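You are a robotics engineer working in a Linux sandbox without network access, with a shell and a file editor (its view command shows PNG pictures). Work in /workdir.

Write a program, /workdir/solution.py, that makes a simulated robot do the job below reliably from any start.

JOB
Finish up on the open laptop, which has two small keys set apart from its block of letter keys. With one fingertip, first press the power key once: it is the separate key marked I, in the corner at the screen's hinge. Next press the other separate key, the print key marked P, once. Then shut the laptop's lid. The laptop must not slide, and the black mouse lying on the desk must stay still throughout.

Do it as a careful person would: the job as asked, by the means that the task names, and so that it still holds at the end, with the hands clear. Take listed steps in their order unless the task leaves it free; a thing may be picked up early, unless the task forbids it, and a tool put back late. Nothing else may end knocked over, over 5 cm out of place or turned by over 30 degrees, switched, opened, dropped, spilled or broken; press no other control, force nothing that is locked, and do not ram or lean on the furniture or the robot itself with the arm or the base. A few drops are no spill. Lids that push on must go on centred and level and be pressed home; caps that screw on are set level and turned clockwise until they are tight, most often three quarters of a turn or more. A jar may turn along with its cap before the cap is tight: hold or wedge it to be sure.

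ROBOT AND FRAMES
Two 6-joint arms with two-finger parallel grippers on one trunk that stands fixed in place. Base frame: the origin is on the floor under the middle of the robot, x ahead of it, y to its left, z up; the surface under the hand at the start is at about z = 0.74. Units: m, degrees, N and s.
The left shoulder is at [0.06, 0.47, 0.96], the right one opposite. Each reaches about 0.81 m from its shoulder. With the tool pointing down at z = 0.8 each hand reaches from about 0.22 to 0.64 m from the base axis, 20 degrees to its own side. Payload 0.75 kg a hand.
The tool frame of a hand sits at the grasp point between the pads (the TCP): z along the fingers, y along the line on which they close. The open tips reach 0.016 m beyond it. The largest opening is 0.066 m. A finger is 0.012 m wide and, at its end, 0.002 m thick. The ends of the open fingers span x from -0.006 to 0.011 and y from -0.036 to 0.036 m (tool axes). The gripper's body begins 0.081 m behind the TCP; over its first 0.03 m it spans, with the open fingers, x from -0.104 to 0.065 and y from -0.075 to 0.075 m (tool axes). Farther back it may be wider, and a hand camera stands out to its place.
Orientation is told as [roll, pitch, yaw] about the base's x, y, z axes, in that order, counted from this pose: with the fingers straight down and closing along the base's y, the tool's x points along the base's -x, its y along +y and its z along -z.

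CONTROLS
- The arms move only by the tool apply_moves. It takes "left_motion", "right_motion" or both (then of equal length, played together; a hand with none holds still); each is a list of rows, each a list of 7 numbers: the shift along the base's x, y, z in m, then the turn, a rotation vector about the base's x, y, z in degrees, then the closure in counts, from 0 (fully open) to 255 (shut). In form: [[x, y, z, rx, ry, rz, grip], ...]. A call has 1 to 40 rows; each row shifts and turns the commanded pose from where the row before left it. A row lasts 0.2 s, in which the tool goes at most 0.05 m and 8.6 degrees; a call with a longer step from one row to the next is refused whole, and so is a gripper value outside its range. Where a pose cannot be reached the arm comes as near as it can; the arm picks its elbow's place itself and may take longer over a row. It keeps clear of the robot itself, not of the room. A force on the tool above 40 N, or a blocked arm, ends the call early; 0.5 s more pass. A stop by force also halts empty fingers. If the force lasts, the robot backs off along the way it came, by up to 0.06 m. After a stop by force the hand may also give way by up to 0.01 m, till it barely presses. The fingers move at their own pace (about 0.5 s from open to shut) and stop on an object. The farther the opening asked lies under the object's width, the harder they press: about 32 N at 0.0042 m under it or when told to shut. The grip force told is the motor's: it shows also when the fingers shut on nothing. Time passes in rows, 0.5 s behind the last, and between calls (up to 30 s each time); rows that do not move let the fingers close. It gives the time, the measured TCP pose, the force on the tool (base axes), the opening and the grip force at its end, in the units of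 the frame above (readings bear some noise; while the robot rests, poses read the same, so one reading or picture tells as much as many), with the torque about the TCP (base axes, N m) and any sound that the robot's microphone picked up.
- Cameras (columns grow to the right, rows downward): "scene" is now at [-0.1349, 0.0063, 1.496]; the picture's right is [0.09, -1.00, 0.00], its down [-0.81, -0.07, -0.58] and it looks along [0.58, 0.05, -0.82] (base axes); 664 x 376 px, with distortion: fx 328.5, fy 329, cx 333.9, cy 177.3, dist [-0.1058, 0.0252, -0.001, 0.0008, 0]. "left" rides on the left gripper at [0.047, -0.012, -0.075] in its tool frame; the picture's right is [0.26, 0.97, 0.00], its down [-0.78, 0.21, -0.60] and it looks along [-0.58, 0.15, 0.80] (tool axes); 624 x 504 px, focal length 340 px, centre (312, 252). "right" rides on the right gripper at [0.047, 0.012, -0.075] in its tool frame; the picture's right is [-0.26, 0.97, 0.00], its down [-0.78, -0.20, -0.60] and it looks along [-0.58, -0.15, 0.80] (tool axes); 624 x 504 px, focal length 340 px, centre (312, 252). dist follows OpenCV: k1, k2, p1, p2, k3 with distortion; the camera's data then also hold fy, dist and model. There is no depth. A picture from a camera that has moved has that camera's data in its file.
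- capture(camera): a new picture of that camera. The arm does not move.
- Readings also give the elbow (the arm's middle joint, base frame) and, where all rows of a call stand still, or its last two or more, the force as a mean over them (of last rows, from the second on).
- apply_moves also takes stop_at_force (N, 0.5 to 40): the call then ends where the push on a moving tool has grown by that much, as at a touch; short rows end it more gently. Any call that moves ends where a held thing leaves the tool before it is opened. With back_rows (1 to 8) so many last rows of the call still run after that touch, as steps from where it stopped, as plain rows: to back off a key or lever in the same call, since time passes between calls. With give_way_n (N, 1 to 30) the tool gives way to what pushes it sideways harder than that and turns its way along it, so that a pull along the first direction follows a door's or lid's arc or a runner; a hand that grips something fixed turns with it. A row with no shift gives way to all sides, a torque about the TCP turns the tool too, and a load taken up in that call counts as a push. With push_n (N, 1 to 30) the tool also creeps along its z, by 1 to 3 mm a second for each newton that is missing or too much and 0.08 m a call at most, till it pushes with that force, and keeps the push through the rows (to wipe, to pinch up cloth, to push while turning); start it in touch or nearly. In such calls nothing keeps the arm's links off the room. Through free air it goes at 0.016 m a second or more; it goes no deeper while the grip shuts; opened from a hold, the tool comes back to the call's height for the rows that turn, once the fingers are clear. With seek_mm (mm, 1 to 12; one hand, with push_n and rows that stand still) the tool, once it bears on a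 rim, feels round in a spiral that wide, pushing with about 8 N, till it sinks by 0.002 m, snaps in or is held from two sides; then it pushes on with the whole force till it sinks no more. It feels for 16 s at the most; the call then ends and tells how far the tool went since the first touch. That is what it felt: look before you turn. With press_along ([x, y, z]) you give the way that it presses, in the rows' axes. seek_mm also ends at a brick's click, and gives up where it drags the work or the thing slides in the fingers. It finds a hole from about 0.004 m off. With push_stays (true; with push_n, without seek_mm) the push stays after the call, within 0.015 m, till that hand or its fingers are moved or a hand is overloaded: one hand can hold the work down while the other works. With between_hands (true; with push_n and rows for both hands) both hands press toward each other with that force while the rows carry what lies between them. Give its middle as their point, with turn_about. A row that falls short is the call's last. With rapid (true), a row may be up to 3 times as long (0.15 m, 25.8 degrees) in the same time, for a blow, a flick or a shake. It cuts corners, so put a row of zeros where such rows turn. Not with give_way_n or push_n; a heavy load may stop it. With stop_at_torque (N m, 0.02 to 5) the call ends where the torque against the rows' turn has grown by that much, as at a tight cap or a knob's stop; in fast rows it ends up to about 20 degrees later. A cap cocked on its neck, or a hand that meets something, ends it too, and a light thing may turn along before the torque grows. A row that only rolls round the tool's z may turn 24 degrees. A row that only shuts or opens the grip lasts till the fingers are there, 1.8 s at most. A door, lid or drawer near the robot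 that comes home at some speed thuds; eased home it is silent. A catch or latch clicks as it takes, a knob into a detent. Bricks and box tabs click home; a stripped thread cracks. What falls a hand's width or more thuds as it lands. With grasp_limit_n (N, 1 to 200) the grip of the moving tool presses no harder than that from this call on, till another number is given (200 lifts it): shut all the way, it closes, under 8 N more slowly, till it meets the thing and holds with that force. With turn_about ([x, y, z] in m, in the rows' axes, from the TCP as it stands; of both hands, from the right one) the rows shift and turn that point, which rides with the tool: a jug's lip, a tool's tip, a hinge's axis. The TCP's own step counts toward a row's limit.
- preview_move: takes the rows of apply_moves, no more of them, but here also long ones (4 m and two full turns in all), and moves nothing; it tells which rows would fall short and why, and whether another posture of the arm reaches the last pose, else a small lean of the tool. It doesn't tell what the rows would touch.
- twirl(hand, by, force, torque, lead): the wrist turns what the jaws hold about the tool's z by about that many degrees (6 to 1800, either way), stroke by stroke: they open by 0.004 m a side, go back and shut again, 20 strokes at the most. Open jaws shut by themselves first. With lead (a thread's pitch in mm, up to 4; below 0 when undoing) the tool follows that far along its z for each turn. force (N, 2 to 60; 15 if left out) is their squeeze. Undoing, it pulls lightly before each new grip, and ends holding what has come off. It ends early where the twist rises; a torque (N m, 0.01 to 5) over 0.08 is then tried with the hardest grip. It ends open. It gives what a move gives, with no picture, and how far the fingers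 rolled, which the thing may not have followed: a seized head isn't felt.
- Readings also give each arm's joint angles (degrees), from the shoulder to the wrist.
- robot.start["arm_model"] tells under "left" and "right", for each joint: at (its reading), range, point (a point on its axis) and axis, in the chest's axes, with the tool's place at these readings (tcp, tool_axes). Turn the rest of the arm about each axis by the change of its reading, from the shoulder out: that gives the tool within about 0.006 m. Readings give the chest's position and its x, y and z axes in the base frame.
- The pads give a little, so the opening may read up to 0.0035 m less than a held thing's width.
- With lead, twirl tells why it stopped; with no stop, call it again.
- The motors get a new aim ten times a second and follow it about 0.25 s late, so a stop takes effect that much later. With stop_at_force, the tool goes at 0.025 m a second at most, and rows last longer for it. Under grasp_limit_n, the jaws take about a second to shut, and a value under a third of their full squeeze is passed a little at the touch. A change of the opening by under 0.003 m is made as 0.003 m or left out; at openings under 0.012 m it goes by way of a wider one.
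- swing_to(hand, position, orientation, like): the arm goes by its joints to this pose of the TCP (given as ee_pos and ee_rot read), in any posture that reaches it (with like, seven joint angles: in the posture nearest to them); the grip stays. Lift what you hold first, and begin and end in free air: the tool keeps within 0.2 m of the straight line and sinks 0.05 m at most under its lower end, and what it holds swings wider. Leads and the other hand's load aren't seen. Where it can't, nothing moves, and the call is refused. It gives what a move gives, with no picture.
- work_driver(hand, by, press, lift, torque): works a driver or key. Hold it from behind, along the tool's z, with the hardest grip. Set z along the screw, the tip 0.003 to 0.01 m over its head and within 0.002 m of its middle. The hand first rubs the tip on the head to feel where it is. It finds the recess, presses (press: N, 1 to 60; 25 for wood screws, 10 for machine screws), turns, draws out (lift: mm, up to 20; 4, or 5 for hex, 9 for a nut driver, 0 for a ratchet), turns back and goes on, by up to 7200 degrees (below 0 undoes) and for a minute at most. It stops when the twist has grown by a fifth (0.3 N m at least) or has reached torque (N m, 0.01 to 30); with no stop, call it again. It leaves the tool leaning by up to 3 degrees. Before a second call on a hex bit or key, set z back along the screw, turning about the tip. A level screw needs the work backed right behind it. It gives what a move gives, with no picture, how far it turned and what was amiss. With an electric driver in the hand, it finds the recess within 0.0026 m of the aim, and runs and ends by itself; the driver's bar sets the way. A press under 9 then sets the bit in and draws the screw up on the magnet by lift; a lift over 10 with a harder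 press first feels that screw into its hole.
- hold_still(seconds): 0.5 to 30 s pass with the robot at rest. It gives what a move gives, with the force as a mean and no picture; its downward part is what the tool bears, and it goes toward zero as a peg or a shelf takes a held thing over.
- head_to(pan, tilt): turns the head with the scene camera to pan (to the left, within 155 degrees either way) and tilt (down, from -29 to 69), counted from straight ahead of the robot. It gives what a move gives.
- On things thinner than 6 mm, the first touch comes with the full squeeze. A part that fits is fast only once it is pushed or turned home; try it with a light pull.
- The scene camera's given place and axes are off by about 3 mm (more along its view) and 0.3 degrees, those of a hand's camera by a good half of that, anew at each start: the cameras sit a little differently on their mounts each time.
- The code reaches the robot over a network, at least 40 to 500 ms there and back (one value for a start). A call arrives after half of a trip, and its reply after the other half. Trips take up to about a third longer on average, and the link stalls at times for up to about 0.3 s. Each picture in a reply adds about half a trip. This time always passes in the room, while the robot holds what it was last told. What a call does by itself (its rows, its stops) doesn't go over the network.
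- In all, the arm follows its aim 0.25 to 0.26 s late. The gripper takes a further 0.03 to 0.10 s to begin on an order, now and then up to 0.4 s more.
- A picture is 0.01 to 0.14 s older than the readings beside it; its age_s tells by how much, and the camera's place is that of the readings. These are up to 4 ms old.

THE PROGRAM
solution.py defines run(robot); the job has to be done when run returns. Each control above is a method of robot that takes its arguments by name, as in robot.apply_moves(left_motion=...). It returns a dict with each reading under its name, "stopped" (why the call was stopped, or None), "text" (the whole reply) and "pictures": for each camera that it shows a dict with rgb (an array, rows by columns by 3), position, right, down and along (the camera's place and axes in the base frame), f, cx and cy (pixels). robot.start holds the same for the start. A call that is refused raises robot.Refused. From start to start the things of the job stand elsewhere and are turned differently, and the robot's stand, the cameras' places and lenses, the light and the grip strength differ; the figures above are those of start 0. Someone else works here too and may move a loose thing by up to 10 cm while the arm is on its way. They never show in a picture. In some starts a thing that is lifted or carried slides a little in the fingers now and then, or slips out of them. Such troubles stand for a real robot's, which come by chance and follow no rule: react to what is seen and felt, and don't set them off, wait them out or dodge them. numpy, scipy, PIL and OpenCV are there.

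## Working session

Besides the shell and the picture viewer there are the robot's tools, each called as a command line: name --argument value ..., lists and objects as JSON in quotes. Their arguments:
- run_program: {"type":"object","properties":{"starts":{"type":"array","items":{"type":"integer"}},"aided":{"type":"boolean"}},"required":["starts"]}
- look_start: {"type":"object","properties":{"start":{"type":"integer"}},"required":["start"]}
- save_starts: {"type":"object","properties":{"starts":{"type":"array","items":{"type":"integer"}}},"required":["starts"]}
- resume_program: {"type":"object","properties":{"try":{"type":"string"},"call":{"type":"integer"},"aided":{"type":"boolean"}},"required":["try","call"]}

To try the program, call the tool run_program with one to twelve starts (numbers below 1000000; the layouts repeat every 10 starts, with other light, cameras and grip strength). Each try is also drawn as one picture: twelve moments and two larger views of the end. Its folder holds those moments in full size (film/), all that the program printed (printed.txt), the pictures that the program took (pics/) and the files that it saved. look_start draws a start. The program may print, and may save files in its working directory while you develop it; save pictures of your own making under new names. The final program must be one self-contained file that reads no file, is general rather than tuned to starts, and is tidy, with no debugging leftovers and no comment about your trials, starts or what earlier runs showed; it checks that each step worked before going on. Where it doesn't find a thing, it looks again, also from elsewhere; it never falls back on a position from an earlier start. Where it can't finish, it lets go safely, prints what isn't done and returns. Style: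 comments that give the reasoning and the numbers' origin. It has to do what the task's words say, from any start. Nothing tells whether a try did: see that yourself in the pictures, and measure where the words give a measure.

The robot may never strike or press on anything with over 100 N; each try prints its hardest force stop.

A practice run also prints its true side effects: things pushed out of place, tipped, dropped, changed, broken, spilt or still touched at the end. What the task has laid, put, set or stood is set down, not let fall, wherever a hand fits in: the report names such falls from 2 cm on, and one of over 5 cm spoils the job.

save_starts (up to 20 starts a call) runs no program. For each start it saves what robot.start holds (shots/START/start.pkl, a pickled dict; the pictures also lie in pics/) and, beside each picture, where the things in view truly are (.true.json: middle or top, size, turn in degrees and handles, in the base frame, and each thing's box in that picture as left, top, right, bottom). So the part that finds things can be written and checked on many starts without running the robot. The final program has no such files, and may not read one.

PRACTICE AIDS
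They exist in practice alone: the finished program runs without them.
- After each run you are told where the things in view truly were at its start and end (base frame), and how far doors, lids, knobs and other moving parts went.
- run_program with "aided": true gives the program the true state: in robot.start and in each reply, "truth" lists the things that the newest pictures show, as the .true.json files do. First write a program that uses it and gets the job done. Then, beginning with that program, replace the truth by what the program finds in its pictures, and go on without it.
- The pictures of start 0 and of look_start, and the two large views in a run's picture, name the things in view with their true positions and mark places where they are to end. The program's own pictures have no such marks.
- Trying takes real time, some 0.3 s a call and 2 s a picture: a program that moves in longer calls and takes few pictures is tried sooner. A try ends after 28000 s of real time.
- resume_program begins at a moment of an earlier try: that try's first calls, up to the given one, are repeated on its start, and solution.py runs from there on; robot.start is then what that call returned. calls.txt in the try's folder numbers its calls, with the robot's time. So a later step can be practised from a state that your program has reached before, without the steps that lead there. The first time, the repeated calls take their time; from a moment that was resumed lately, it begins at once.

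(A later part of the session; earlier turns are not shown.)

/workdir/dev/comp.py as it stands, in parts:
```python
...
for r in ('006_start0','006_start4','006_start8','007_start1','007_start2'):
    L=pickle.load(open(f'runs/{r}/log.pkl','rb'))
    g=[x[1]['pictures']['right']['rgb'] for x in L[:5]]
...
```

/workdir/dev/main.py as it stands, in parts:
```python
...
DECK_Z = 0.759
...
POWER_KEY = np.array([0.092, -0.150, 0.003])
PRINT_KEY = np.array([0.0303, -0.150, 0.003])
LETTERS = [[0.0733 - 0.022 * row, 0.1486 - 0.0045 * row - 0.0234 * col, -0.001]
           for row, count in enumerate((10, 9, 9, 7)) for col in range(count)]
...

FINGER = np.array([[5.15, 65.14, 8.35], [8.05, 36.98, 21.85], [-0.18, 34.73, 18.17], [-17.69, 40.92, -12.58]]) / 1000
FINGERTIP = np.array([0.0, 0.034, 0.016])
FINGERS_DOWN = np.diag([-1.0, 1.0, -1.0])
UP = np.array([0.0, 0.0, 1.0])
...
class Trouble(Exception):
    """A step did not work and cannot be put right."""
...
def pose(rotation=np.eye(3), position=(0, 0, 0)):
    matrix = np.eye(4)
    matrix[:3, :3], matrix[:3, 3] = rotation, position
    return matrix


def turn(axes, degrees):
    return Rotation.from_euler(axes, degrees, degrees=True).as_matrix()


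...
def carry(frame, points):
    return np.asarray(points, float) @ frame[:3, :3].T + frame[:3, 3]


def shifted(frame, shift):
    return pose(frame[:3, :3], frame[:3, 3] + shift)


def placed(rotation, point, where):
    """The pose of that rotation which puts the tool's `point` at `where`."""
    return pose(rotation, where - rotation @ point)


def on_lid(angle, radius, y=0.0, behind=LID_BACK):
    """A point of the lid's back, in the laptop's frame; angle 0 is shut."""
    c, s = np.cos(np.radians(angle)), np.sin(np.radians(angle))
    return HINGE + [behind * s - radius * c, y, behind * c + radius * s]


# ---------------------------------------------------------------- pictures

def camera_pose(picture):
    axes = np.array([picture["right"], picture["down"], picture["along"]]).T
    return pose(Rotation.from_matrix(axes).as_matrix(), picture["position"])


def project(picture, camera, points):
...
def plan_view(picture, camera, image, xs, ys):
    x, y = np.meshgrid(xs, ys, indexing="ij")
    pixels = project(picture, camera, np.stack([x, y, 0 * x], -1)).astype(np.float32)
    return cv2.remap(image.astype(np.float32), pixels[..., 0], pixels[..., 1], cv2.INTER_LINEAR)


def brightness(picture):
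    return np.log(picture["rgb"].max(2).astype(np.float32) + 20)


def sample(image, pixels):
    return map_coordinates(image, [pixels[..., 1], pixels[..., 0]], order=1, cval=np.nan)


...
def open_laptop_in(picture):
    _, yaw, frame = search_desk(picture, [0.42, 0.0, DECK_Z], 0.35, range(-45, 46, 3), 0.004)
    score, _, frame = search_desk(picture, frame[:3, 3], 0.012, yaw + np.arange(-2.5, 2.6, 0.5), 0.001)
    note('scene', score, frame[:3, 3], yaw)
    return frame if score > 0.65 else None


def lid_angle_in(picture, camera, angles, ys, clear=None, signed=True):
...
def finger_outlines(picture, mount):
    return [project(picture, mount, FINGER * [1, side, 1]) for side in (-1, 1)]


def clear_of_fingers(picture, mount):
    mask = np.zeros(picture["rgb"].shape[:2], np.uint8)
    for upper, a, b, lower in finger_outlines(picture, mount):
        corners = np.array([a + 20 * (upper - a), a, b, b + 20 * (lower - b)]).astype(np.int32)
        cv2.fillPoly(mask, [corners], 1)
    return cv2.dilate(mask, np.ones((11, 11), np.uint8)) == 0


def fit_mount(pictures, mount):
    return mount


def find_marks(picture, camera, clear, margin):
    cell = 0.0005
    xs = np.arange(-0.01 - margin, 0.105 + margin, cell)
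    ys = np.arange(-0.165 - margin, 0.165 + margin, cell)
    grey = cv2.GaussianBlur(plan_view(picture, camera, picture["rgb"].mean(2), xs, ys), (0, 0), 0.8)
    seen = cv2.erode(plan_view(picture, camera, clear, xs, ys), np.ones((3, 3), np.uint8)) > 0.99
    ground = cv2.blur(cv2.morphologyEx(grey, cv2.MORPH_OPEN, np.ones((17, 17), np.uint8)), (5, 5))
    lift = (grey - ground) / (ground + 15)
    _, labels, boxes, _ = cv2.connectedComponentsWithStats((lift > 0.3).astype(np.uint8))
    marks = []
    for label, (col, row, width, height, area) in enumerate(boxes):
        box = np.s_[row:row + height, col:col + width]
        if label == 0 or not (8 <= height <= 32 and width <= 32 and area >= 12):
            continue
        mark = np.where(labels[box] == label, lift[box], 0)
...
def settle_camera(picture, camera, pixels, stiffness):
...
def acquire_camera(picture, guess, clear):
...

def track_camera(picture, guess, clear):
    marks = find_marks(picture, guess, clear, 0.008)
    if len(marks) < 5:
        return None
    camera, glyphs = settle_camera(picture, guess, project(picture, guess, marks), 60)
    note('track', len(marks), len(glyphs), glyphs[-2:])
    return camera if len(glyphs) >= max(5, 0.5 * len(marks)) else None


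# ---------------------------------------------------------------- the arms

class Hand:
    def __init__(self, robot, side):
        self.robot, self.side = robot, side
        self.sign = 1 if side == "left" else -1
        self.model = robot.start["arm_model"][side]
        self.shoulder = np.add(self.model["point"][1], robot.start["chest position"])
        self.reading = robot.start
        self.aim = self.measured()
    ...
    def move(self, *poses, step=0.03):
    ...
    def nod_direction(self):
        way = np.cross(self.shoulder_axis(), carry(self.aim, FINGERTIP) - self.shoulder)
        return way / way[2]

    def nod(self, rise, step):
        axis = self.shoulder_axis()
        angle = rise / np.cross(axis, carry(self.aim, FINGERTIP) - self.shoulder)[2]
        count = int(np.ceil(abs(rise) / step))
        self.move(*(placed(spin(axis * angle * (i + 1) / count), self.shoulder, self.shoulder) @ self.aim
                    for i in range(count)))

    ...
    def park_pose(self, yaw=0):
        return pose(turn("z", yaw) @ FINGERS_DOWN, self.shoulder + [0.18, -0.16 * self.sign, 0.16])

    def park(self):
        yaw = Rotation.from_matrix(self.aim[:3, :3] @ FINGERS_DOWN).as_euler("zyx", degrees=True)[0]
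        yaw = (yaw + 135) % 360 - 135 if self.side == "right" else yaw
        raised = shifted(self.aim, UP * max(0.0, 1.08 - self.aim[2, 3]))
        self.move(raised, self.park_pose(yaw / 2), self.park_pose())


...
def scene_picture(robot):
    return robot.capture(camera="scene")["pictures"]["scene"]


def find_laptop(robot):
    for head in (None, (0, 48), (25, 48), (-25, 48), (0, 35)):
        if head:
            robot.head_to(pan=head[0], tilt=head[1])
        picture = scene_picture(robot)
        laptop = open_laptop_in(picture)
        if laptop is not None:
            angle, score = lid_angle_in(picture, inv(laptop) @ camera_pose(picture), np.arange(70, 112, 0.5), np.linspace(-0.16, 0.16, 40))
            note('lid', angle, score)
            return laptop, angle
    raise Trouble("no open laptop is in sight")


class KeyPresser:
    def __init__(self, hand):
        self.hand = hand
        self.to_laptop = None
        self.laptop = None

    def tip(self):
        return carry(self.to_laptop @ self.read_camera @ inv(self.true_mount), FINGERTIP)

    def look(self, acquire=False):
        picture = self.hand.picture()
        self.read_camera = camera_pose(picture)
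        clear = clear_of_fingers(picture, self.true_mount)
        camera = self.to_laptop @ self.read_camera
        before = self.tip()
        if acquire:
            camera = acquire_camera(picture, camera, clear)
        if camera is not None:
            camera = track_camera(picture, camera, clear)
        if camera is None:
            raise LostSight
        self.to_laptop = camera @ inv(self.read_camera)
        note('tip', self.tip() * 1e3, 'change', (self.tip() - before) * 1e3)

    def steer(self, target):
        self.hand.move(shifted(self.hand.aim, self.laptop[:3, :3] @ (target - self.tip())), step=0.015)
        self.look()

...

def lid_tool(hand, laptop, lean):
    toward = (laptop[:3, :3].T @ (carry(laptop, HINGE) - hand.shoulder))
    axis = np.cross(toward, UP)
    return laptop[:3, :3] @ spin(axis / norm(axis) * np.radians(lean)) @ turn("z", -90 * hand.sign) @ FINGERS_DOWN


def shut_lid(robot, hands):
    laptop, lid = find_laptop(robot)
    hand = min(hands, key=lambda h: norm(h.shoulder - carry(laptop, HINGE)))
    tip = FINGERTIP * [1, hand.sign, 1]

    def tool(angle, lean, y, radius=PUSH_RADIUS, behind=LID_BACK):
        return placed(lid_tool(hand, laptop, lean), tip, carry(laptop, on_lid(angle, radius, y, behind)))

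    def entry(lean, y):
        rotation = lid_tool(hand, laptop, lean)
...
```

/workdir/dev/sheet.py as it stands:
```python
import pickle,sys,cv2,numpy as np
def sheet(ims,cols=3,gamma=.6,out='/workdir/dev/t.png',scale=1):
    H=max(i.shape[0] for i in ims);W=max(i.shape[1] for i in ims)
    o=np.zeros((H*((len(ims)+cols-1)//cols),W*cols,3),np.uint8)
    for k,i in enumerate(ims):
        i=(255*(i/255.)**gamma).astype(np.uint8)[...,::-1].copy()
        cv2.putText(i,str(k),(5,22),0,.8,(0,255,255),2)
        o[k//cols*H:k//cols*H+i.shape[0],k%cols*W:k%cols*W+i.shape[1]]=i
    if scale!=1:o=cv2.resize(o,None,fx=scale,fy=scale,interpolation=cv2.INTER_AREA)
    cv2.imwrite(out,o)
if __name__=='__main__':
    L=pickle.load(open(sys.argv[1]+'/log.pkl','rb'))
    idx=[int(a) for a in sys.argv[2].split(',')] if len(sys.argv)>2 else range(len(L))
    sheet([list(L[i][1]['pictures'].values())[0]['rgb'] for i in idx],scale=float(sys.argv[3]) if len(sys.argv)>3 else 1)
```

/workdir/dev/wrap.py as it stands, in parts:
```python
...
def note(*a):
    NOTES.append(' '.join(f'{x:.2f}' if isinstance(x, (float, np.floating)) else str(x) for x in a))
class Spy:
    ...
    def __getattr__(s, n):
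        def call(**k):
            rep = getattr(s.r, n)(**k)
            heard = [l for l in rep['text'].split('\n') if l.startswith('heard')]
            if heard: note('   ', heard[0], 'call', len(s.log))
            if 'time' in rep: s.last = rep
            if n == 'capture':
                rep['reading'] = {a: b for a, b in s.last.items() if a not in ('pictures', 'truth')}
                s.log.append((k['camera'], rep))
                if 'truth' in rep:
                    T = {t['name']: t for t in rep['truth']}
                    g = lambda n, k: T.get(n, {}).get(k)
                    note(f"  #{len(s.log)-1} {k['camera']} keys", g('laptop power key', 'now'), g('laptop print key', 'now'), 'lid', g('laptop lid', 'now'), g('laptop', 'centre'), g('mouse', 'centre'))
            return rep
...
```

View /workdir/dev/t.png

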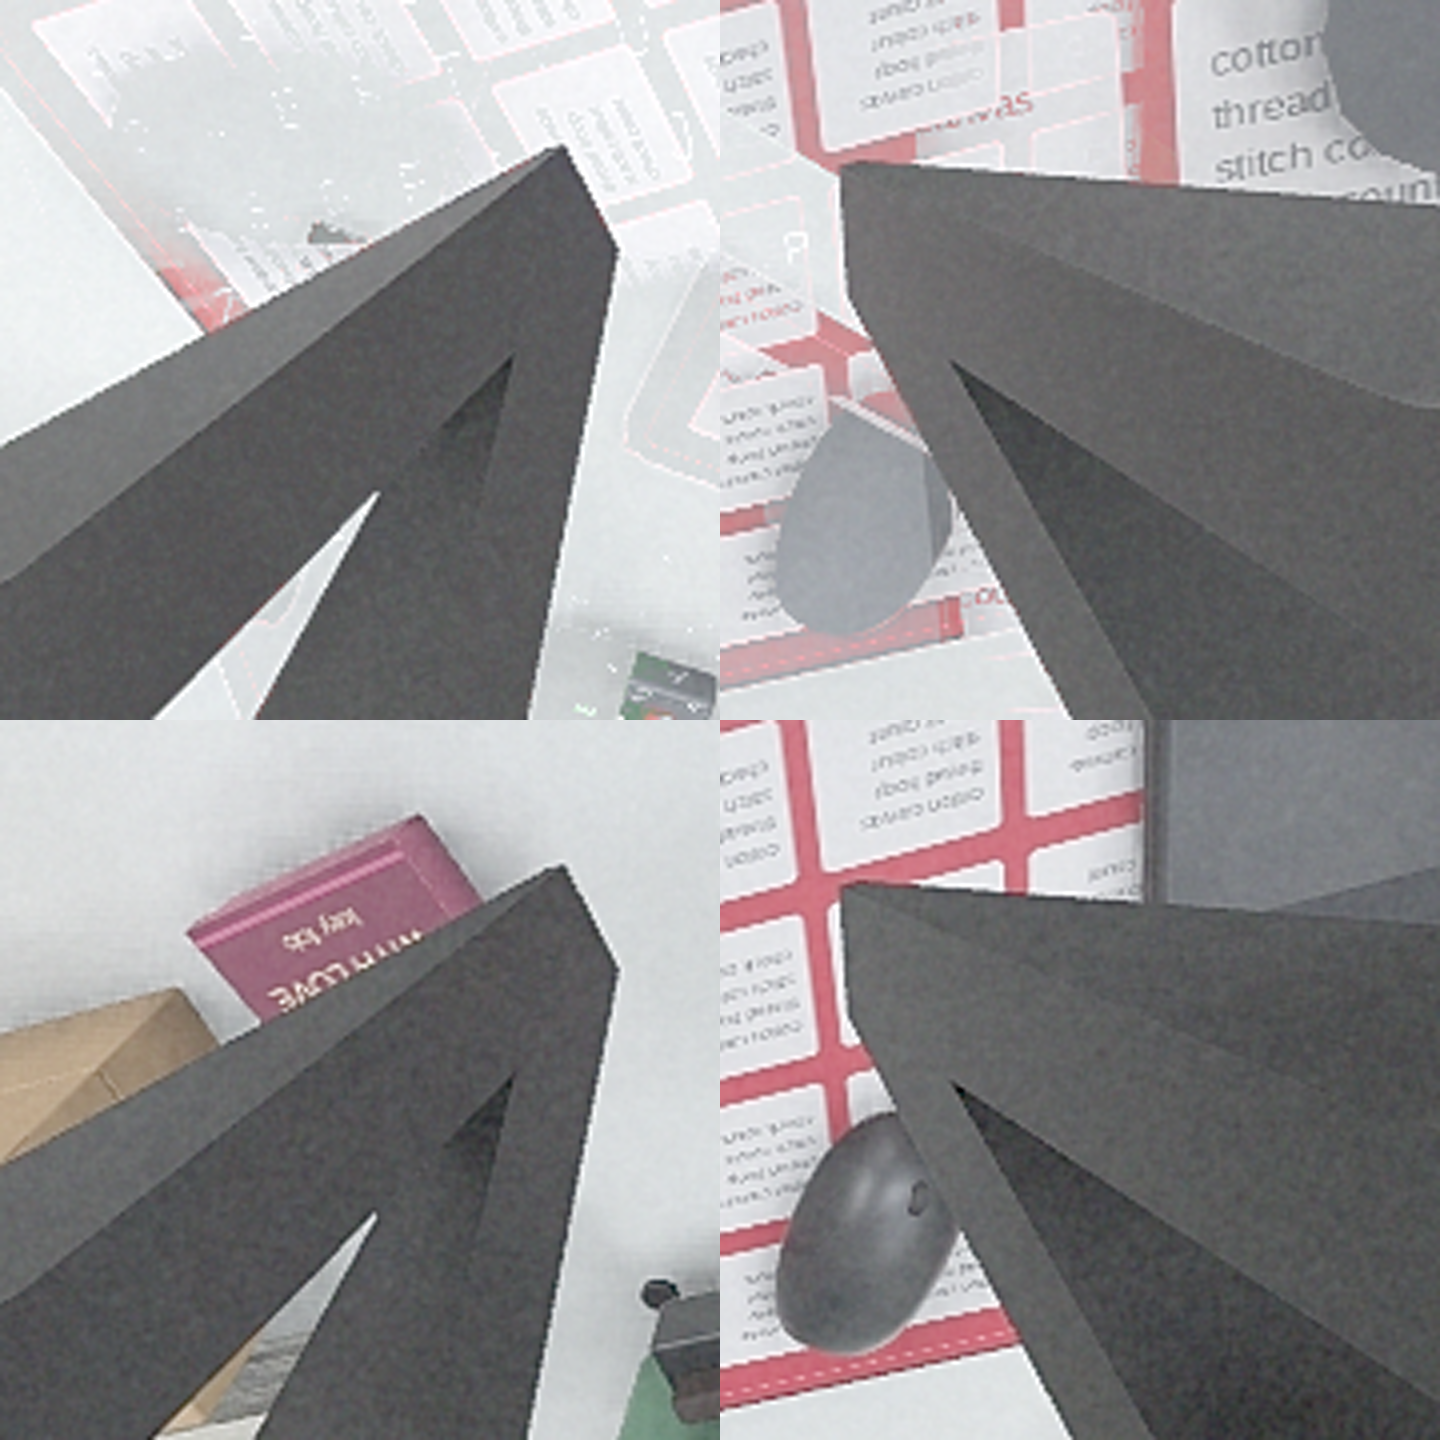

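```bash
cd /workdir; cat > dev/fing.py <<'E'
import pickle,glob,sys
sys.path.insert(0,'dev')
import main as M
from main import *
from scipy import ndimage as ni
np.set_printoptions(precision=2,suppress=True,linewidth=170)
def tool(rep,side='right'): return pose(turn('xyz',rep[side+'_ee_rot'])@FINGERS_DOWN,rep[side+'_ee_pos'])
data=[]
for r in sorted(glob.glob('runs/*')):
    if not (r[5:8] in('006','007') or int(r[5:8])>=10): continue
    try: L=pickle.load(open(f'{r}/log.pkl','rb'))
    except Exception: continue
    L=[x for x in L if x[0]=='right'][:5]
    if len(L)<5: continue
    pic=L[0][1]['pictures']['right']
    im=np.max([x[1]['pictures']['right']['rgb'].max(2) for x in L[:5]],0)
    data.append((r,pic,inv(tool(L[0][1]['reading']))@camera_pose(pic),im))
def segs(V):
    out=[]
    for sg in(-1,1):
        W=V*[1,sg,1]
        for i,(a,b,n) in enumerate(((0,.88,14),(.2,.8,10),(.08,1,14))):
            out.append((W[i],W[i+1],np.linspace(a,b,n),sg))
    return out
def edges(pic,m,im,V,w):
    g=cv2.GaussianBlur(im.astype(np.float32),(0,0),.8);res=[]
    for a,b,ts,sg in segs(V):
        pa,pb=project(pic,m,np.array([a,b]));t=(pb-pa)/np.linalg.norm(pb-pa);n=np.array([t[1],-t[0]])*-sg
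        base=project(pic,m,a+ts[:,None]*(b-a));off=np.arange(-w,w+.01,.25)
        P=base[:,None]+off[:,None]*n
        pr=ni.map_coordinates(g,[P[...,1],P[...,0]],order=1)
        gr=pr[:,8:]-pr[:,:-8];k=gr.argmax(1)
        ok=gr.max(1)>8
        res.append((base+(off[k]+1)[:,None]*n)[ok])
    return res
def miss(pic,m,V,E):
    o=[]
    for (a,b,ts,sg),e in zip(segs(V),E):
        pa,pb=project(pic,m,np.array([a,b]));t=(pb-pa)/np.linalg.norm(pb-pa)
        o.append((e-pa)@[t[1],-t[0]])
    return np.concatenate(o)
def sh(m,t): return pose(m[:3,:3],m[:3,3]+t)
T=np.zeros((len(data),3))
V=FINGER.copy()
prior=np.array([[0,0,-.005],[.0055,.033,.016],[-.0055,.033,.016],[0,.033,-.005]])
W=np.array([[0,0,3000],[300,300,300],[300,300,300],[0,100,3000]])
for w in(18,8,4,3):
    Es=[edges(p,sh(m,t),im,V,w) for (r,p,m,im),t in zip(data,T)]
    def f(x):
        V=x[:12].reshape(4,3);T=x[12:].reshape(-1,3)
        return np.concatenate([miss(p,sh(m,t),V,E) for (r,p,m,im),t,E in zip(data,T,Es)]+[T.ravel()/.002,((V-prior)*W).ravel()])
    s=least_squares(f,np.r_[V.ravel(),T.ravel()],loss='soft_l1',x_scale=.001,max_nfev=40)
    V=s.x[:12].reshape(4,3);T=s.x[12:].reshape(-1,3)
    print(w,np.median(abs(s.fun)))
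print(V*1e3);print(T.mean(0)*1e3,T.std(0)*1e3)
for (r,p,m,im),t,E in list(zip(data,T,Es)): print(r,t*1e3,m[:3,3]*1e3,p['f'],[len(e) for e in E],np.median(abs(miss(p,sh(m,t),V,E))).round(2), [np.mean(miss(p,sh(m,t),V,E)[sum(map(len,E[:i])):sum(map(len,E[:i+1]))]).round(1) for i in range(6)])
E
time python dev/fing.py
```

```text
18 0.21459986456344513
8 0.185205145425366
4 0.16796734824106685
3 0.20510813352496485
[[  9.06  49.5   -5.  ]
 [  6.69  33.28  16.76]
 [ -3.6   33.03  16.28]
 [-11.75  35.49  -5.  ]]
[-1.15  0.35 -0.38] [0. 0. 0.]
runs/010_start4 [-1.15  0.35 -0.38] [ 48.11  12.73 -75.67] 340.0 [14, 10, 14, 14, 10, 14] 0.21 [np.float64(-0.2), np.float64(-0.1), np.float64(0.0), np.float64(-0.2), np.float64(-0.1), np.float64(0.0)]
real	0m1.704s
user	0m1.206s
sys	0m0.351s
```

```bash
cd /workdir; sed -i "s/L=\[x for x in L if x\[0\]=='right'\]\[:5\]/L=[x for x in L if 'right' in x[1]['pictures']][:5]/; s/np.mean(miss(p,sh(m,t),V,E)\[sum(map(len,E\[:i\])):sum(map(len,E\[:i+1\]))\]).round(1)/round(float(np.mean(miss(p,sh(m,t),V,E)[sum(map(len,E[:i])):sum(map(len,E[:i+1]))])),1)/" dev/fing.py; time python dev/fing.py
```

```text
18 0.31308475821354204
8 0.23446158542592918
4 0.2238169692728095
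3 0.23781578036612067
[[ 10.48  50.04  -5.  ]
 [  8.1   33.92  16.57]
 [ -2.24  33.64  15.82]
 [-10.57  36.08  -5.  ]]
[-0.6   0.03  0.05] [1.75 0.92 2.19]
runs/006_start0 [-3.17 -0.27  0.22] [ 48.    12.74 -75.66] 340.0 [14, 10, 14, 14, 10, 14] 0.26 [-0.6, -0.4, 0.1, -0.7, -0.2, -0.0]
runs/006_start4 [ 1.38  0.49 -2.55] [ 47.9   12.81 -75.49] 340.0 [14, 10, 14, 14, 10, 14] 0.21 [-0.2, -0.1, 0.0, -0.2, -0.2, 0.0]
runs/006_start8 [0.83 1.47 0.89] [ 46.88  13.21 -76.47] 340.0 [14, 10, 14, 14, 10, 14] 0.24 [0.0, -0.0, 0.0, -0.1, -0.0, 0.0]
runs/007_start1 [-1.89 -1.26  3.97] [ 47.13  12.91 -75.91] 340.0 [14, 10, 14, 14, 10, 14] 0.22 [-0.4, -0.1, -0.0, -0.3, -0.3, 0.1]
runs/007_start2 [-1.77 -0.82  0.14] [ 47.15  13.11 -75.27] 340.0 [14, 10, 14, 14, 10, 14] 0.21 [0.2, 0.2, -0.1, 0.2, 0.1, -0.1]
runs/010_start4 [ 1.03  0.58 -2.38] [ 48.11  12.73 -75.67] 340.0 [14, 10, 14, 14, 10, 14] 0.23 [-0.2, -0.1, 0.1, -0.2, -0.2, 0.0]
real	0m4.275s
user	0m5.997s
sys	0m0.180s
```

```bash
cd /workdir; cat > dev/t3.py <<'E'
import pickle,sys,json
sys.path.insert(0,'dev')
import main as M
from main import *
M.note=lambda *a:0
np.set_printoptions(precision=1,suppress=True,linewidth=170)
out=[]
for s in range(40):
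    d=pickle.load(open(f'shots/{s}/start.pkl','rb'));pic=d['pictures']['scene']
    T={t['name']:t for t in json.load(open(f'shots/{s}/pics/000_scene.true.json'))['things']}
    lap=open_laptop_in(pic)
    out.append((pic,lap,T))
    true=pose(position=[*T['laptop']['centre'][:2],DECK_Z])
    r=[lid_angle_in(pic,inv(f)@camera_pose(pic),np.arange(70,112,.5),np.linspace(-.16,.16,40)) for f in (lap,true)]
    print(s,T['laptop lid']['now'],np.array(r).ravel(),(lap[:3,3]-true[:3,3])*1e3,np.array(pic['position'])*1e3)
pickle.dump(out,open('dev/scenes.pkl','wb'))
E
time python dev/t3.py
```

```text
0 100.2 [101.    0.3 100.    0.3] [-3.  3.  0.] [-134.9    6.3 1496. ]
1 100.2 [ 88.5   0.3 110.5   0.3] [ 4. -3.  0.] [-122.    -4.9 1516.6]
2 100.2 [ 98.5   0.4 100.    0.4] [5. 1. 0.] [-127.6    0.7 1505.7]
3 100.1 [ 90.    0.4 102.    0.4] [2. 4. 0.] [-136.5   17.2 1496.2]
4 100.2 [100.5   0.5 100.5   0.5] [-0. -3.  0.] [-136.4   21.9 1498. ]
5 100.1 [98.   0.5 95.   0.5] [-11.   2.   0.] [-124.9   -2.  1510.5]
6 100.1 [88.5  0.3 87.   0.3] [-5. -3.  0.] [-128.5  -20.4 1508.7]
7 100.1 [97.5  0.3 98.   0.3] [ 1. -3.  0.] [-127.7   -2.9 1505.7]
8 100.2 [97.   0.4 97.   0.5] [0. 4. 0.] [-128.     3.2 1505.3]
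9 100.2 [100.    0.3  99.    0.3] [-4. -6.  0.] [-126.2  -23.7 1514.6]
10 100.2 [96.   0.3 97.5  0.3] [ 4. -1.  0.] [-127.6   -7.  1506.3]
11 100.2 [ 98.5   0.5 101.    0.4] [7. 4. 0.] [-132.5   11.6 1499.8]
12 100.2 [89.   0.3 88.5  0.3] [-3. -2.  0.] [-133.3   -1.  1497.6]
13 100.1 [88.   0.3 87.   0.3] [-5.  2.  0.] [-136.3   -2.8 1494. ]
14 100.2 [98.   0.6 98.5  0.6] [2. 3. 0.] [-122.7   -8.5 1515.7]
15 100.1 [81.5  0.3 80.5  0.3] [-6. -5.  0.] [-124.3   -1.2 1511.6]
16 100.1 [90.5  0.2 91.   0.3] [ 2. -2.  0.] [-132.4  -22.2 1503.4]
17 100.1 [97.5  0.5 97.5  0.5] [ 0. -1.  0.] [-125.6    5.1 1507.2]
18 100.2 [99.5  0.5 98.5  0.5] [-1.  1.  0.] [-130.1   27.  1509.2]
19 100.2 [81.   0.3 80.   0.3] [-5. -5.  0.] [-132.2  -20.4 1502.9]
20 100.2 [99.5  0.4 99.5  0.4] [-1.  0.  0.] [-125.4    1.5 1509.6]
21 100.2 [101.    0.3 102.    0.4] [2. 3. 0.] [-136.6   12.7 1494.9]
22 100.2 [96.5  0.4 96.5  0.4] [ 1. -1.  0.] [-127.7  -29.  1515.1]
23 100.1 [97.5  0.5 98.5  0.5] [3. 1. 0.] [-131.7    9.4 1500.5]
24 100.2 [100.5   0.5  99.    0.5] [-3.  4.  0.] [-121.8   -8.2 1517.7]
25 100.1 [98.   0.4 97.   0.4] [-5. -4.  0.] [-137.1   -9.7 1493.8]
26 100.1 [100.    0.4 100.    0.4] [-1. -4.  0.] [-123.2    0.  1513.9]
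27 100.1 [99.   0.4 98.   0.4] [-3.  4.  0.] [-128.3   26.4 1512.2]
28 100.2 [99.   0.4 88.5  0.4] [-3. -1.  0.] [-125.8  -12.9 1510.7]
29 100.2 [96.   0.3 98.5  0.3] [1. 2. 0.] [-127.6   16.3 1508.6]
30 100.2 [101.    0.2 102.    0.3] [ 2. -4.  0.] [-132.6   -6.8 1498.8]
31 100.2 [97.5  0.4 94.5  0.4] [-9.  2.  0.] [-127.3   22.2 1511.7]
32 100.2 [96.   0.3 98.5  0.3] [ 8. -3.  0.] [-126.2  -16.8 1511.3]
33 100.1 [99.   0.4 99.5  0.4] [1. 0. 0.] [-131.4   13.9 1502. ]
34 100.2 [99.5  0.5 98.5  0.5] [-2. -2.  0.] [-135.8   24.7 1499.7]
35 100.1 [101.5   0.4 103.5   0.4] [ 5. -1.  0.] [-139.    21.8 1494.6]
36 100.1 [100.5   0.4 102.    0.4] [ 5. -6.  0.] [-132.7   -6.  1498.9]
37 100.1 [101.5   0.3 103.    0.3] [ 5. -1.  0.] [-124.6   -5.1 1511.3]
38 100.2 [96.   0.4 93.5  0.4] [-8.  0.  0.] [-133.5   23.9 1502.5]
39 100.2 [96.5  0.4 93.5  0.4] [-11.   0.   0.] [-128.7   14.6 1506.2]
real	1m2.305s
user	0m37.873s
sys	0m8.935s
```

```bash
cd /workdir; python - <<'E'
import re
s=open('dev/main.py').read()
s=s.replace("""FINGER = np.array([[5.15, 65.14, 8.35], [8.05, 36.98, 21.85], [-0.18, 34.73, 18.17], [-17.69, 40.92, -12.58]]) / 1000
FINGERTIP = np.array([0.0, 0.034, 0.016])""","""FINGER = np.array([[10.5, 50.0, -5.0], [8.1, 33.9, 16.6], [-2.2, 33.6, 15.8], [-10.6, 36.1, -5.0]]) / 1000
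FINGERTIP = np.array([-0.001, 0.0345, 0.016])""")
s=s.replace("np.ones((11, 11), np.uint8)) == 0","np.ones((7, 7), np.uint8)) == 0")
s=s.replace('''def fit_mount(pictures, mount):
    return mount
''','''def fit_mount(pictures, mount):
    picture = pictures[0]
    image = cv2.GaussianBlur(np.max([p["rgb"].max(2) for p in pictures], 0).astype(np.float32), (0, 0), 1.0)
    points, outward = [], []
    for side, outline in zip((-1, 1), finger_outlines(picture, mount)):
        corners = FINGER * [1, side, 1]
        for i in range(3):
            along = (outline[i + 1] - outline[i]) / norm(outline[i + 1] - outline[i])
            points += list(np.linspace(corners[i], corners[i + 1], 14)[2:-2])
            outward += [side * np.array([-along[1], along[0]])] * 10
    for span, count, width in ((0.009, 19, 3.0), (0.001, 11, 1.0)):
        shifts = np.stack(np.meshgrid(*[np.linspace(-span, span, count)] * 3), -1).reshape(-1, 1, 3)
        pixels, across = project(picture, mount, points - shifts), width * np.array(outward)
        contrast = (sample(image, pixels + across) - sample(image, pixels - across)).mean(1)
        mount = shifted(mount, shifts[contrast.argmax(), 0])
        note('mount', shifts[contrast.argmax(), 0] * 1e3, contrast.max())
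    return mount
''')
a=s.index('def track_camera'); b=s.index('# ---------------------------------------------------------------- the arms')
s=s[:a]+'''def track_camera(picture, guess, clear):
    marks = find_marks(picture, guess, clear, 0.008)
    if len(marks) < 5:
        return None
    camera, glyphs = settle_camera(picture, guess, project(picture, guess, marks), 60)
    note('track', len(marks), len(glyphs), glyphs[-2:])
    return camera if len(glyphs) >= max(5, 0.5 * len(marks)) and glyphs[-1] >= len(LETTERS) else None


def screen_glow(picture, camera):
    image = brightness(picture)
    screen = [on_lid(100, r, y, 0.0) for r in np.linspace(0.025, 0.06, 8) for y in np.linspace(-0.14, 0.0, 20)]
    deck = [[0.1, y, 0.0] for y in np.linspace(-0.13, 0.0, 20)]
    screen, deck = (np.nanmedian(sample(image, project(picture, camera, p))) for p in (screen, deck))
    return screen - deck


'''+s[b:]
a=s.index('def find_laptop'); b=s.index('def lid_tool')
s=s[:a]+'''def find_laptop(robot):
    for head in (None, (0, 48), (25, 48), (-25, 48), (0, 35)):
        if head:
            robot.head_to(pan=head[0], tilt=head[1])
        laptop = open_laptop_in(scene_picture(robot))
        if laptop is not None:
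            return laptop
    raise Trouble("no open laptop is in sight")


PRESS_TURN = turn("xyz", [12, -25, 12]) @ turn("z", 180) @ FINGERS_DOWN


class KeyPresser:
    def __init__(self, hand):
        self.hand = hand
        self.to_laptop = None
        self.laptop = None

    def tool(self):
        return self.to_laptop @ self.read_camera @ inv(self.true_mount)

    def tip(self):
        return carry(self.tool(), FINGERTIP)

    def look(self, acquire=False):
        picture = self.hand.picture()
        self.read_camera = camera_pose(picture)
        clear = clear_of_fingers(picture, self.true_mount)
        camera = self.to_laptop @ self.read_camera
        before = self.tip()
        if acquire:
            camera = acquire_camera(picture, camera, clear)
        if camera is not None:
            camera = track_camera(picture, camera, clear)
        if camera is None:
            raise LostSight
        self.to_laptop = camera @ inv(self.read_camera)
        self.glow = screen_glow(picture, camera)
        note('tip', self.tip() * 1e3, 'change', (self.tip() - before) * 1e3, 'glow', self.glow,
             'rot', Rotation.from_matrix(self.tool()[:3, :3] @ PRESS_TURN.T).as_rotvec(degrees=True), 'F', self.hand.reading['right_wrist_force'])

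    def steer(self, target):
        self.hand.move(shifted(self.hand.aim, self.laptop[:3, :3] @ (target - self.tip())), step=0.015)
        self.look()

    def approach(self):
        hand = self.hand
        self.laptop = find_laptop(hand.robot)
        self.to_laptop = inv(self.laptop)
        pictures = [hand.picture()]
        for yaw in (45, 90, 135):
            hand.move(hand.park_pose(yaw))
            pictures.append(hand.picture())
        hand.move(self.laptop @ placed(PRESS_TURN, FINGERTIP, POWER_KEY + [-0.07, 0.0, 0.27]))
        self.true_mount = fit_mount(pictures + [hand.picture()], hand.mount)
        self.look(acquire=True)
        hand.move(hand.aim @ inv(self.tool()) @ placed(PRESS_TURN, FINGERTIP, POWER_KEY + [-0.04, 0.0, 0.14]))
        self.look(acquire=True)

    def press(self, key, depth=0.007, step=0.003):
        hand = self.hand
        self.steer(key + [-0.012, 0, 0.075])
        for height in (0.045, 0.025, 0.012):
            slant = self.laptop[:3, :3].T @ hand.nod_direction()
            self.steer(key + [0, 0, height] + slant * [1, 1, 0] * 0.012)
        clicks = hand.clicks
        hand.nod(key[2] - depth - self.tip()[2], step)
        for more in range(8):
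            self.look()
            if hand.clicks > clicks:
                break
            hand.nod(-0.002, 0.003)
        note('clicks down', hand.clicks - clicks, 'more', more)
        hand.nod(0.045, 0.012)
        self.look()
        note('clicks all', hand.clicks - clicks)
        hand.move(shifted(hand.aim, UP * 0.08))
        self.look()


'''+s[b:]
s=s.replace("laptop, lid = find_laptop(robot)","laptop, lid = find_laptop(robot), 100")
open('dev/main.py','w').write(s)
E
cat > dev/exp11.py <<'E'

def run(robot):
    hands = left, right = Hand(robot, "left"), Hand(robot, "right")
    for hand in hands:
        hand.park()
    presser = KeyPresser(right)
    presser.approach()
    for k in range(2):
        presser.press(POWER_KEY)
        presser.press(PRINT_KEY)
    right.park()
E
cat dev/main.py dev/exp11.py dev/wrap.py > solution.py
cat > dev/t4.py <<'E'
import pickle,glob,sys,time
sys.path.insert(0,'dev')
import main as M
from main import *
M.note=print
np.set_printoptions(precision=1,suppress=True,linewidth=170)
def tool(rep,side='right'): return pose(turn('xyz',rep[side+'_ee_rot'])@FINGERS_DOWN,rep[side+'_ee_pos'])
for r in sorted(glob.glob('runs/00[67]*')+glob.glob('runs/010*')):
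    L=[x for x in pickle.load(open(f'{r}/log.pkl','rb')) if 'right' in x[1]['pictures']][:5]
    P=[x[1]['pictures']['right'] for x in L];m=inv(tool(L[0][1]['reading']))@camera_pose(P[0])
    t=time.process_time();print(r,(fit_mount(P,m)-m)[:3,3]*1e3,time.process_time()-t)
E
python dev/t4.py
```

```text
mount [-3.  0.  0.] 114.57978
mount [-0.2 -0.4  0.8] 66.30077
runs/006_start0 [-3.2 -0.4  0.8] 0.21035557500000002
mount [ 1.  0. -2.] 133.14247
mount [ 0.4  0.4 -0.4] 91.58242
runs/006_start4 [ 1.4  0.4 -2.4] 0.18829550499999992
mount [1. 1. 1.] 105.00135
mount [-0.2  0.4  0.2] 67.696396
runs/006_start8 [0.8 1.4 1.2] 0.20230285500000011
mount [-2. -1.  4.] 116.24075
mount [ 0.2 -0.2 -0.2] 74.07659
runs/007_start1 [-1.8 -1.2  3.8] 0.21998701200000004
mount [-2. -1.  1.] 133.69499
mount [ 0.2  0.2 -0.8] 81.802155
runs/007_start2 [-1.8 -0.8  0.2] 0.2268698360000001
mount [ 1.  1. -2.] 145.91554
mount [ 0.  -0.4 -0.4] 101.99806
runs/010_start4 [ 1.   0.6 -2.4] 0.17687509499999976
```

run_program --starts '[4,1]' --aided true

```text
start 4: the program crashed; ended at 27 s after 25 calls; force stops 0; side effects: laptop power is still touched; picture: runs/011_start4/film.png
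truly, at the start (base frame, m): laptop power key middle [0.522, -0.07, 0.759], slid to -0.0 (shut 0.0, open 0.003); laptop print key middle [0.46, -0.07, 0.759], slid to -0.0 (shut 0.0, open 0.003); laptop lid middle [0.574, 0.08, 0.88], turned to 100.2 degrees (shut 0.0, open 105.0); mouse middle [0.501, -0.194, 0.76], turned 63.0 degrees; laptop middle [0.43, 0.08, 0.751], turned -90.0 degrees; desk mat middle [0.43, 0.0, 0.741], turned -90.0 degrees
truly, at the end (base frame, m): laptop power key middle [0.522, -0.07, 0.758], slid to 0.0013 (shut 0.0, open 0.003); laptop print key middle [0.46, -0.07, 0.759], slid to -0.0 (shut 0.0, open 0.003); laptop lid middle [0.574, 0.08, 0.88], turned to 100.4 degrees (shut 0.0, open 105.0); mouse middle [0.501, -0.194, 0.76], turned 63.0 degrees; desk mat middle [0.43, 0.0, 0.741], turned -90.0 degrees; laptop middle [0.43, 0.08, 0.751], turned -90.0 degrees; bank card middle [0.74, -0.12, 0.74], turned 8.0 degrees; laptop cord middle [0.563, 0.225, 0.745]; brush water cup middle [0.565, -0.365, 0.781], turned 0.0 degrees; card reader middle [0.77, -0.236, 0.767], turned -90.0 degrees; card reader cord middle [0.83, -0.336, 0.786]
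truly, parts that move: laptop power key slides from 0 (shut) to 3 (open) mm: -0 at the start, -0 to 1.3 on the way, 1.3 at the end; laptop print key slides from 0 (shut) to 3 (open) mm: -0 at the start, -0 to -0 on the way, -0 at the end; laptop lid turns from 0 (shut) to 105 (open) degrees: 100.2 at the start, 100.2 to 100.4 on the way, 100.4 at the end
Traceback (most recent call last):
  File "solution.py", line 540, in run
    try: _run(spy)
         ~~~~^^^^^
  File "solution.py", line 508, in run
    presser.press(POWER_KEY)
    ~~~~~~~~~~~~~^^^^^^^^^^^
  File "solution.py", line 423, in press
    self.look()
    ~~~~~~~~~^^
  File "solution.py", line 390, in look
    raise LostSight
<run_path>.LostSight

start 1: the program crashed; ended at 19 s after 15 calls; force stops 0; side effects: none; picture: runs/011_start1/film.png
truly, at the start (base frame, m): laptop power key middle [0.472, -0.07, 0.759], slid to -0.0 (shut 0.0, open 0.003); laptop print key middle [0.41, -0.07, 0.759], slid to -0.0 (shut 0.0, open 0.003); laptop lid middle [0.524, 0.08, 0.88], turned to 100.2 degrees (shut 0.0, open 105.0); mouse middle [0.467, -0.17, 0.76], turned 19.0 degrees; desk mat middle [0.38, 0.0, 0.741], turned -90.0 degrees; laptop middle [0.38, 0.08, 0.751], turned -90.0 degrees
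truly, at the end (base frame, m): laptop power key middle [0.472, -0.07, 0.759], slid to -0.0 (shut 0.0, open 0.003); laptop print key middle [0.41, -0.07, 0.759], slid to -0.0 (shut 0.0, open 0.003); laptop lid middle [0.524, 0.08, 0.88], turned to 100.2 degrees (shut 0.0, open 105.0); mouse middle [0.467, -0.17, 0.76], turned 19.0 degrees; desk mat middle [0.38, 0.0, 0.741], turned -90.0 degrees; laptop middle [0.38, 0.08, 0.751], turned -90.0 degrees; laptop cord middle [0.513, 0.225, 0.745]; brush water cup middle [0.515, -0.365, 0.781], turned 0.0 degrees; card reader middle [0.72, -0.236, 0.767], turned -90.0 degrees; newspaper middle [0.56, 0.52, 0.896], its own corners [[0.436, 0.712, 0.896], [0.429, 0.332, 0.896], [0.684, 0.328, 0.897], [0.691, 0.708, 0.897]], 100% lying open
truly, parts that move: laptop power key slides from 0 (shut) to 3 (open) mm: -0 at the start, -0 to -0 on the way, -0 at the end; laptop print key slides from 0 (shut) to 3 (open) mm: -0 at the start, -0 to -0 on the way, -0 at the end; laptop lid turns from 0 (shut) to 105 (open) degrees: 100.2 at the start, 100.2 to 100.2 on the way, 100.2 at the end
Traceback (most recent call last):
  File "solution.py", line 540, in run
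    try: _run(spy)
         ~~~~^^^^^
  File "solution.py", line 506, in run
    presser.approach()
    ~~~~~~~~~~~~~~~~^^
  File "solution.py", line 412, in approach
    self.look(acquire=True)
    ~~~~~~~~~^^^^^^^^^^^^^^
  File "solution.py", line 390, in look
    raise LostSight
<run_path>.LostSight
```

```bash
cd /workdir; cat > dev/n.sh <<'E'
for d in "$@"; do echo "== $d"; paste -sd'|' $d/notes.txt | sed 's/|  #/\n#/g' | sed 's/ \[0\.[0-9, .-]*\] \[0\.[0-9, .-]*\]//; s/ None \[0\.[0-9, .-]*\]//'; done
E
sed -i "s/g('laptop power key', 'now'), g('laptop print key', 'now')/1e3*(g('laptop power key', 'now') or 0), 1e3*(g('laptop print key', 'now') or 0)/" dev/wrap.py
sh dev/n.sh runs/011_*; python - <<'E'
import pickle,sys
sys.path.insert(0,'dev')
from sheet import sheet
A=pickle.load(open('runs/011_start4/log.pkl','rb'));B=pickle.load(open('runs/011_start1/log.pkl','rb'))
g=lambda x:list(x[1]['pictures'].values())[0]['rgb']
sheet([g(A[i]) for i in (6,7,10,-2,-1)]+[g(B[-1])])
print([ [t['now'] for t in x[1]['truth'] if t['name']=='laptop power key'] for x in A[-3:]])
E
```

```text
== runs/011_start1
  #0 scene keys -0.00 -0.00 lid 100.20|scene 0.87 [0.4 0.1 0.8] 0
#1 right keys None -0.00 lid 100.20
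#2 right keys -0.00 -0.00 lid 100.20
#3 right keys -0.00 -0.00 lid 100.20
#4 right keys -0.00 -0.00 lid 100.20
#5 right keys -0.00 -0.00 lid 100.20|mount [-2. -1.  4.] 148.62|mount [ 0.2 -0.4 -0.4] 102.73
#6 right keys -0.00 -0.00 lid 100.20|track 38 37 [35 36]|tip [  24.4 -159.1  268.9] change [ 4.7 -3.2 -9.9] glow -1.20 rot [-2.4  1.1 -2.2] F [-10.0, -14.8, -5.0]
#7 right keys -0.00 -0.00 lid 100.20
== runs/011_start4
  #0 scene keys -0.00 -0.00 lid 100.20|scene 0.89 [0.4 0.1 0.8] 0
#1 right keys None None lid 100.20
#2 right keys -0.00 -0.00 lid 100.20
#3 right keys None None lid 100.20
#4 right keys None -0.00 lid 100.20
#5 right keys -0.00 -0.00 lid 100.20|mount [ 1.  0. -2.] 153.69|mount [ 0.4  0.4 -0.2] 111.07
#6 right keys -0.00 -0.00 lid 100.20|track 38 37 [35 36]|tip [  19.7 -167.2  266.2] change [  2.5 -12.3  -4.9] glow -1.10 rot [-1.6  4.5 -0.8] F [-15.3, -16.8, -7.9]
#7 right keys -0.00 -0.00 lid 100.20|track 34 33 [35 36]|tip [  62.3 -145.1  155. ] change [ 8.8 -3.3  2. ] glow -1.06 rot [ 0.8 -0.3 -1.1] F [2.5, 3.9, 5.5]
#8 right keys -0.00 -0.00 lid 100.20|track 25 25 [29 36]|tip [  83.  -150.1   74.9] change [ 6.7 -1.3  1.5] glow -0.97 rot [ 1.  -0.4 -1.8] F [4.0, 4.5, 5.2]
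#9 right keys -0.00 -0.00 lid 100.20|track 14 14 [29 36]|tip [  88.3 -152.8   42.8] change [ 2.1 -0.6  0.5] glow -0.94 rot [ 0.2  0.3 -1.9] F [-14.9, -15.9, 4.2]
#10 right keys -0.00 -0.00 lid 100.20|track 12 12 [22 36]|tip [  95.8 -147.6   27.6] change [1.  0.2 0.3] glow -0.89 rot [ 0.3  0.3 -1.9] F [-16.0, -16.4, 3.5]
#11 right keys -0.00 -0.00 lid 100.20|track 9 9 [22 36]|tip [  97.8 -146.    19.4] change [ 0.4 -0.2  0.1] glow -0.87 rot [ 0.5 -0.2 -1.8] F [-3.8, -2.8, 5.6]
#12 right keys 0.00 -0.00 lid 100.40
[[-0.0], [-0.0], [0.0013]]
```

View /workdir/dev/t.png

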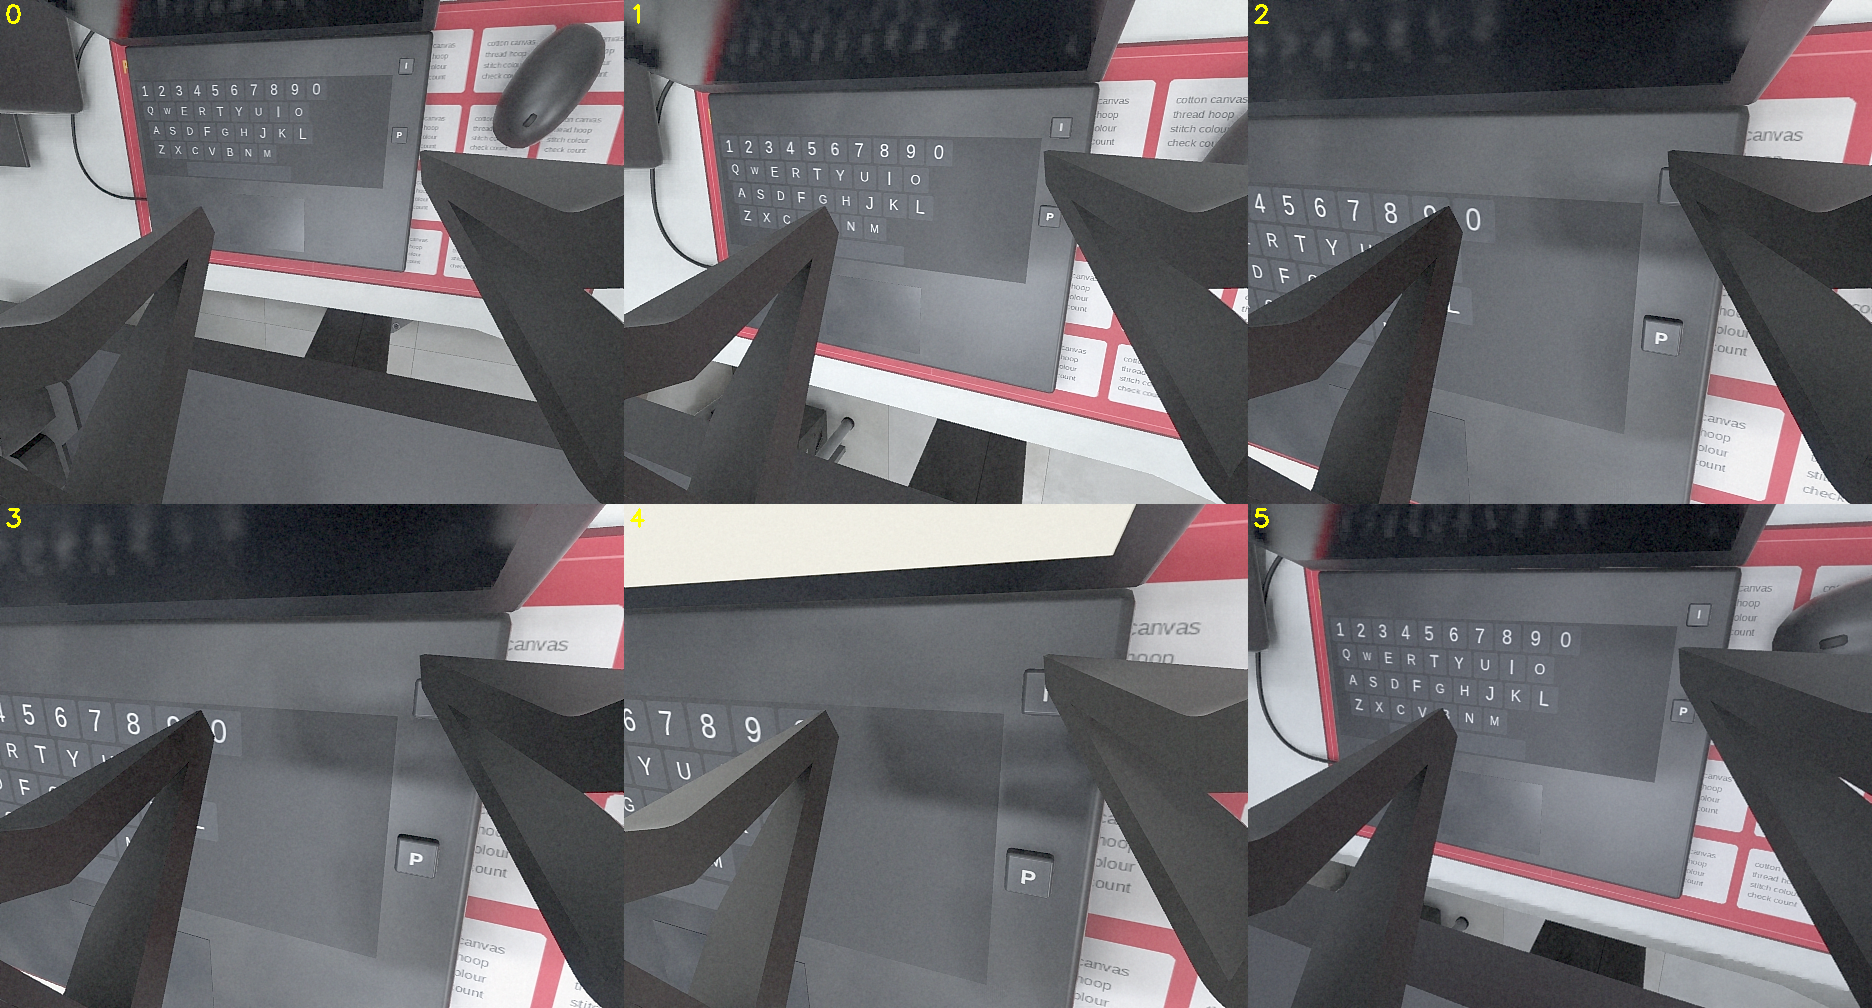

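```bash
cd /workdir; cat > dev/replay.py <<'E'
import pickle,glob,sys,time
sys.path.insert(0,'dev')
import main as M
from main import *
M.note=print
np.set_printoptions(precision=1,suppress=True,linewidth=170)
def tool(rep,side='right'): return pose(turn('xyz',rep[side+'_ee_rot'])@FINGERS_DOWN,rep[side+'_ee_pos'])
def load(r):
    L=pickle.load(open(f'{r}/log.pkl','rb'))
    P=[list(x[1]['pictures'].values())[0] for x in L]
    m=inv(tool(L[1][1]['reading']))@camera_pose(P[1])
    return L,P,fit_mount(P[1:6],m)
if __name__=='__main__':
    L,P,m=load(sys.argv[1])
    to=inv(open_laptop_in(P[0]))
    for i in range(6,len(P)):
        p=P[i];cam=to@camera_pose(p);clear=clear_of_fingers(p,m)
        print(i,p['age_s'] if 'age_s' in p else None)
        if i==6: cam=acquire_camera(p,cam,clear)
        c=track_camera(p,cam,clear)
        if c is None:
            print(find_marks(p,cam,clear,.008)*1e3); print(carry(cam@inv(m),FINGERTIP)*1e3)
            cell=.0005
            cv2.imwrite('dev/t.png',plan_view(p,cam,p['rgb'].mean(2)*(.5+.5*clear),np.arange(.113,-.018,-cell),np.arange(.173,-.173,-cell)))
            break
        to=c@inv(camera_pose(p))
E
python dev/replay.py runs/011_start4 | tail -12
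```

```text
 [  61.    56.5    0. ]
 [  60.5   79.5    0. ]
 [  61.8   10.3    0. ]
 [  61.5   33.5    0. ]
 [  62.5  -36.     0. ]
 [  62.5  -12.7    0. ]
 [  63.3  -59.2    0. ]
 [  79.3 -171.2    0. ]
 [  83.8 -146.     0. ]
 [  96.  -171.     0. ]
 [ 111.5 -164.5    0. ]]
[  53.5 -141.9  152.9][ WARN:0@1.506] global loadsave.cpp:1063 imwrite_ Unsupported depth image for selected encoder is fallbacked to CV_8U.
```

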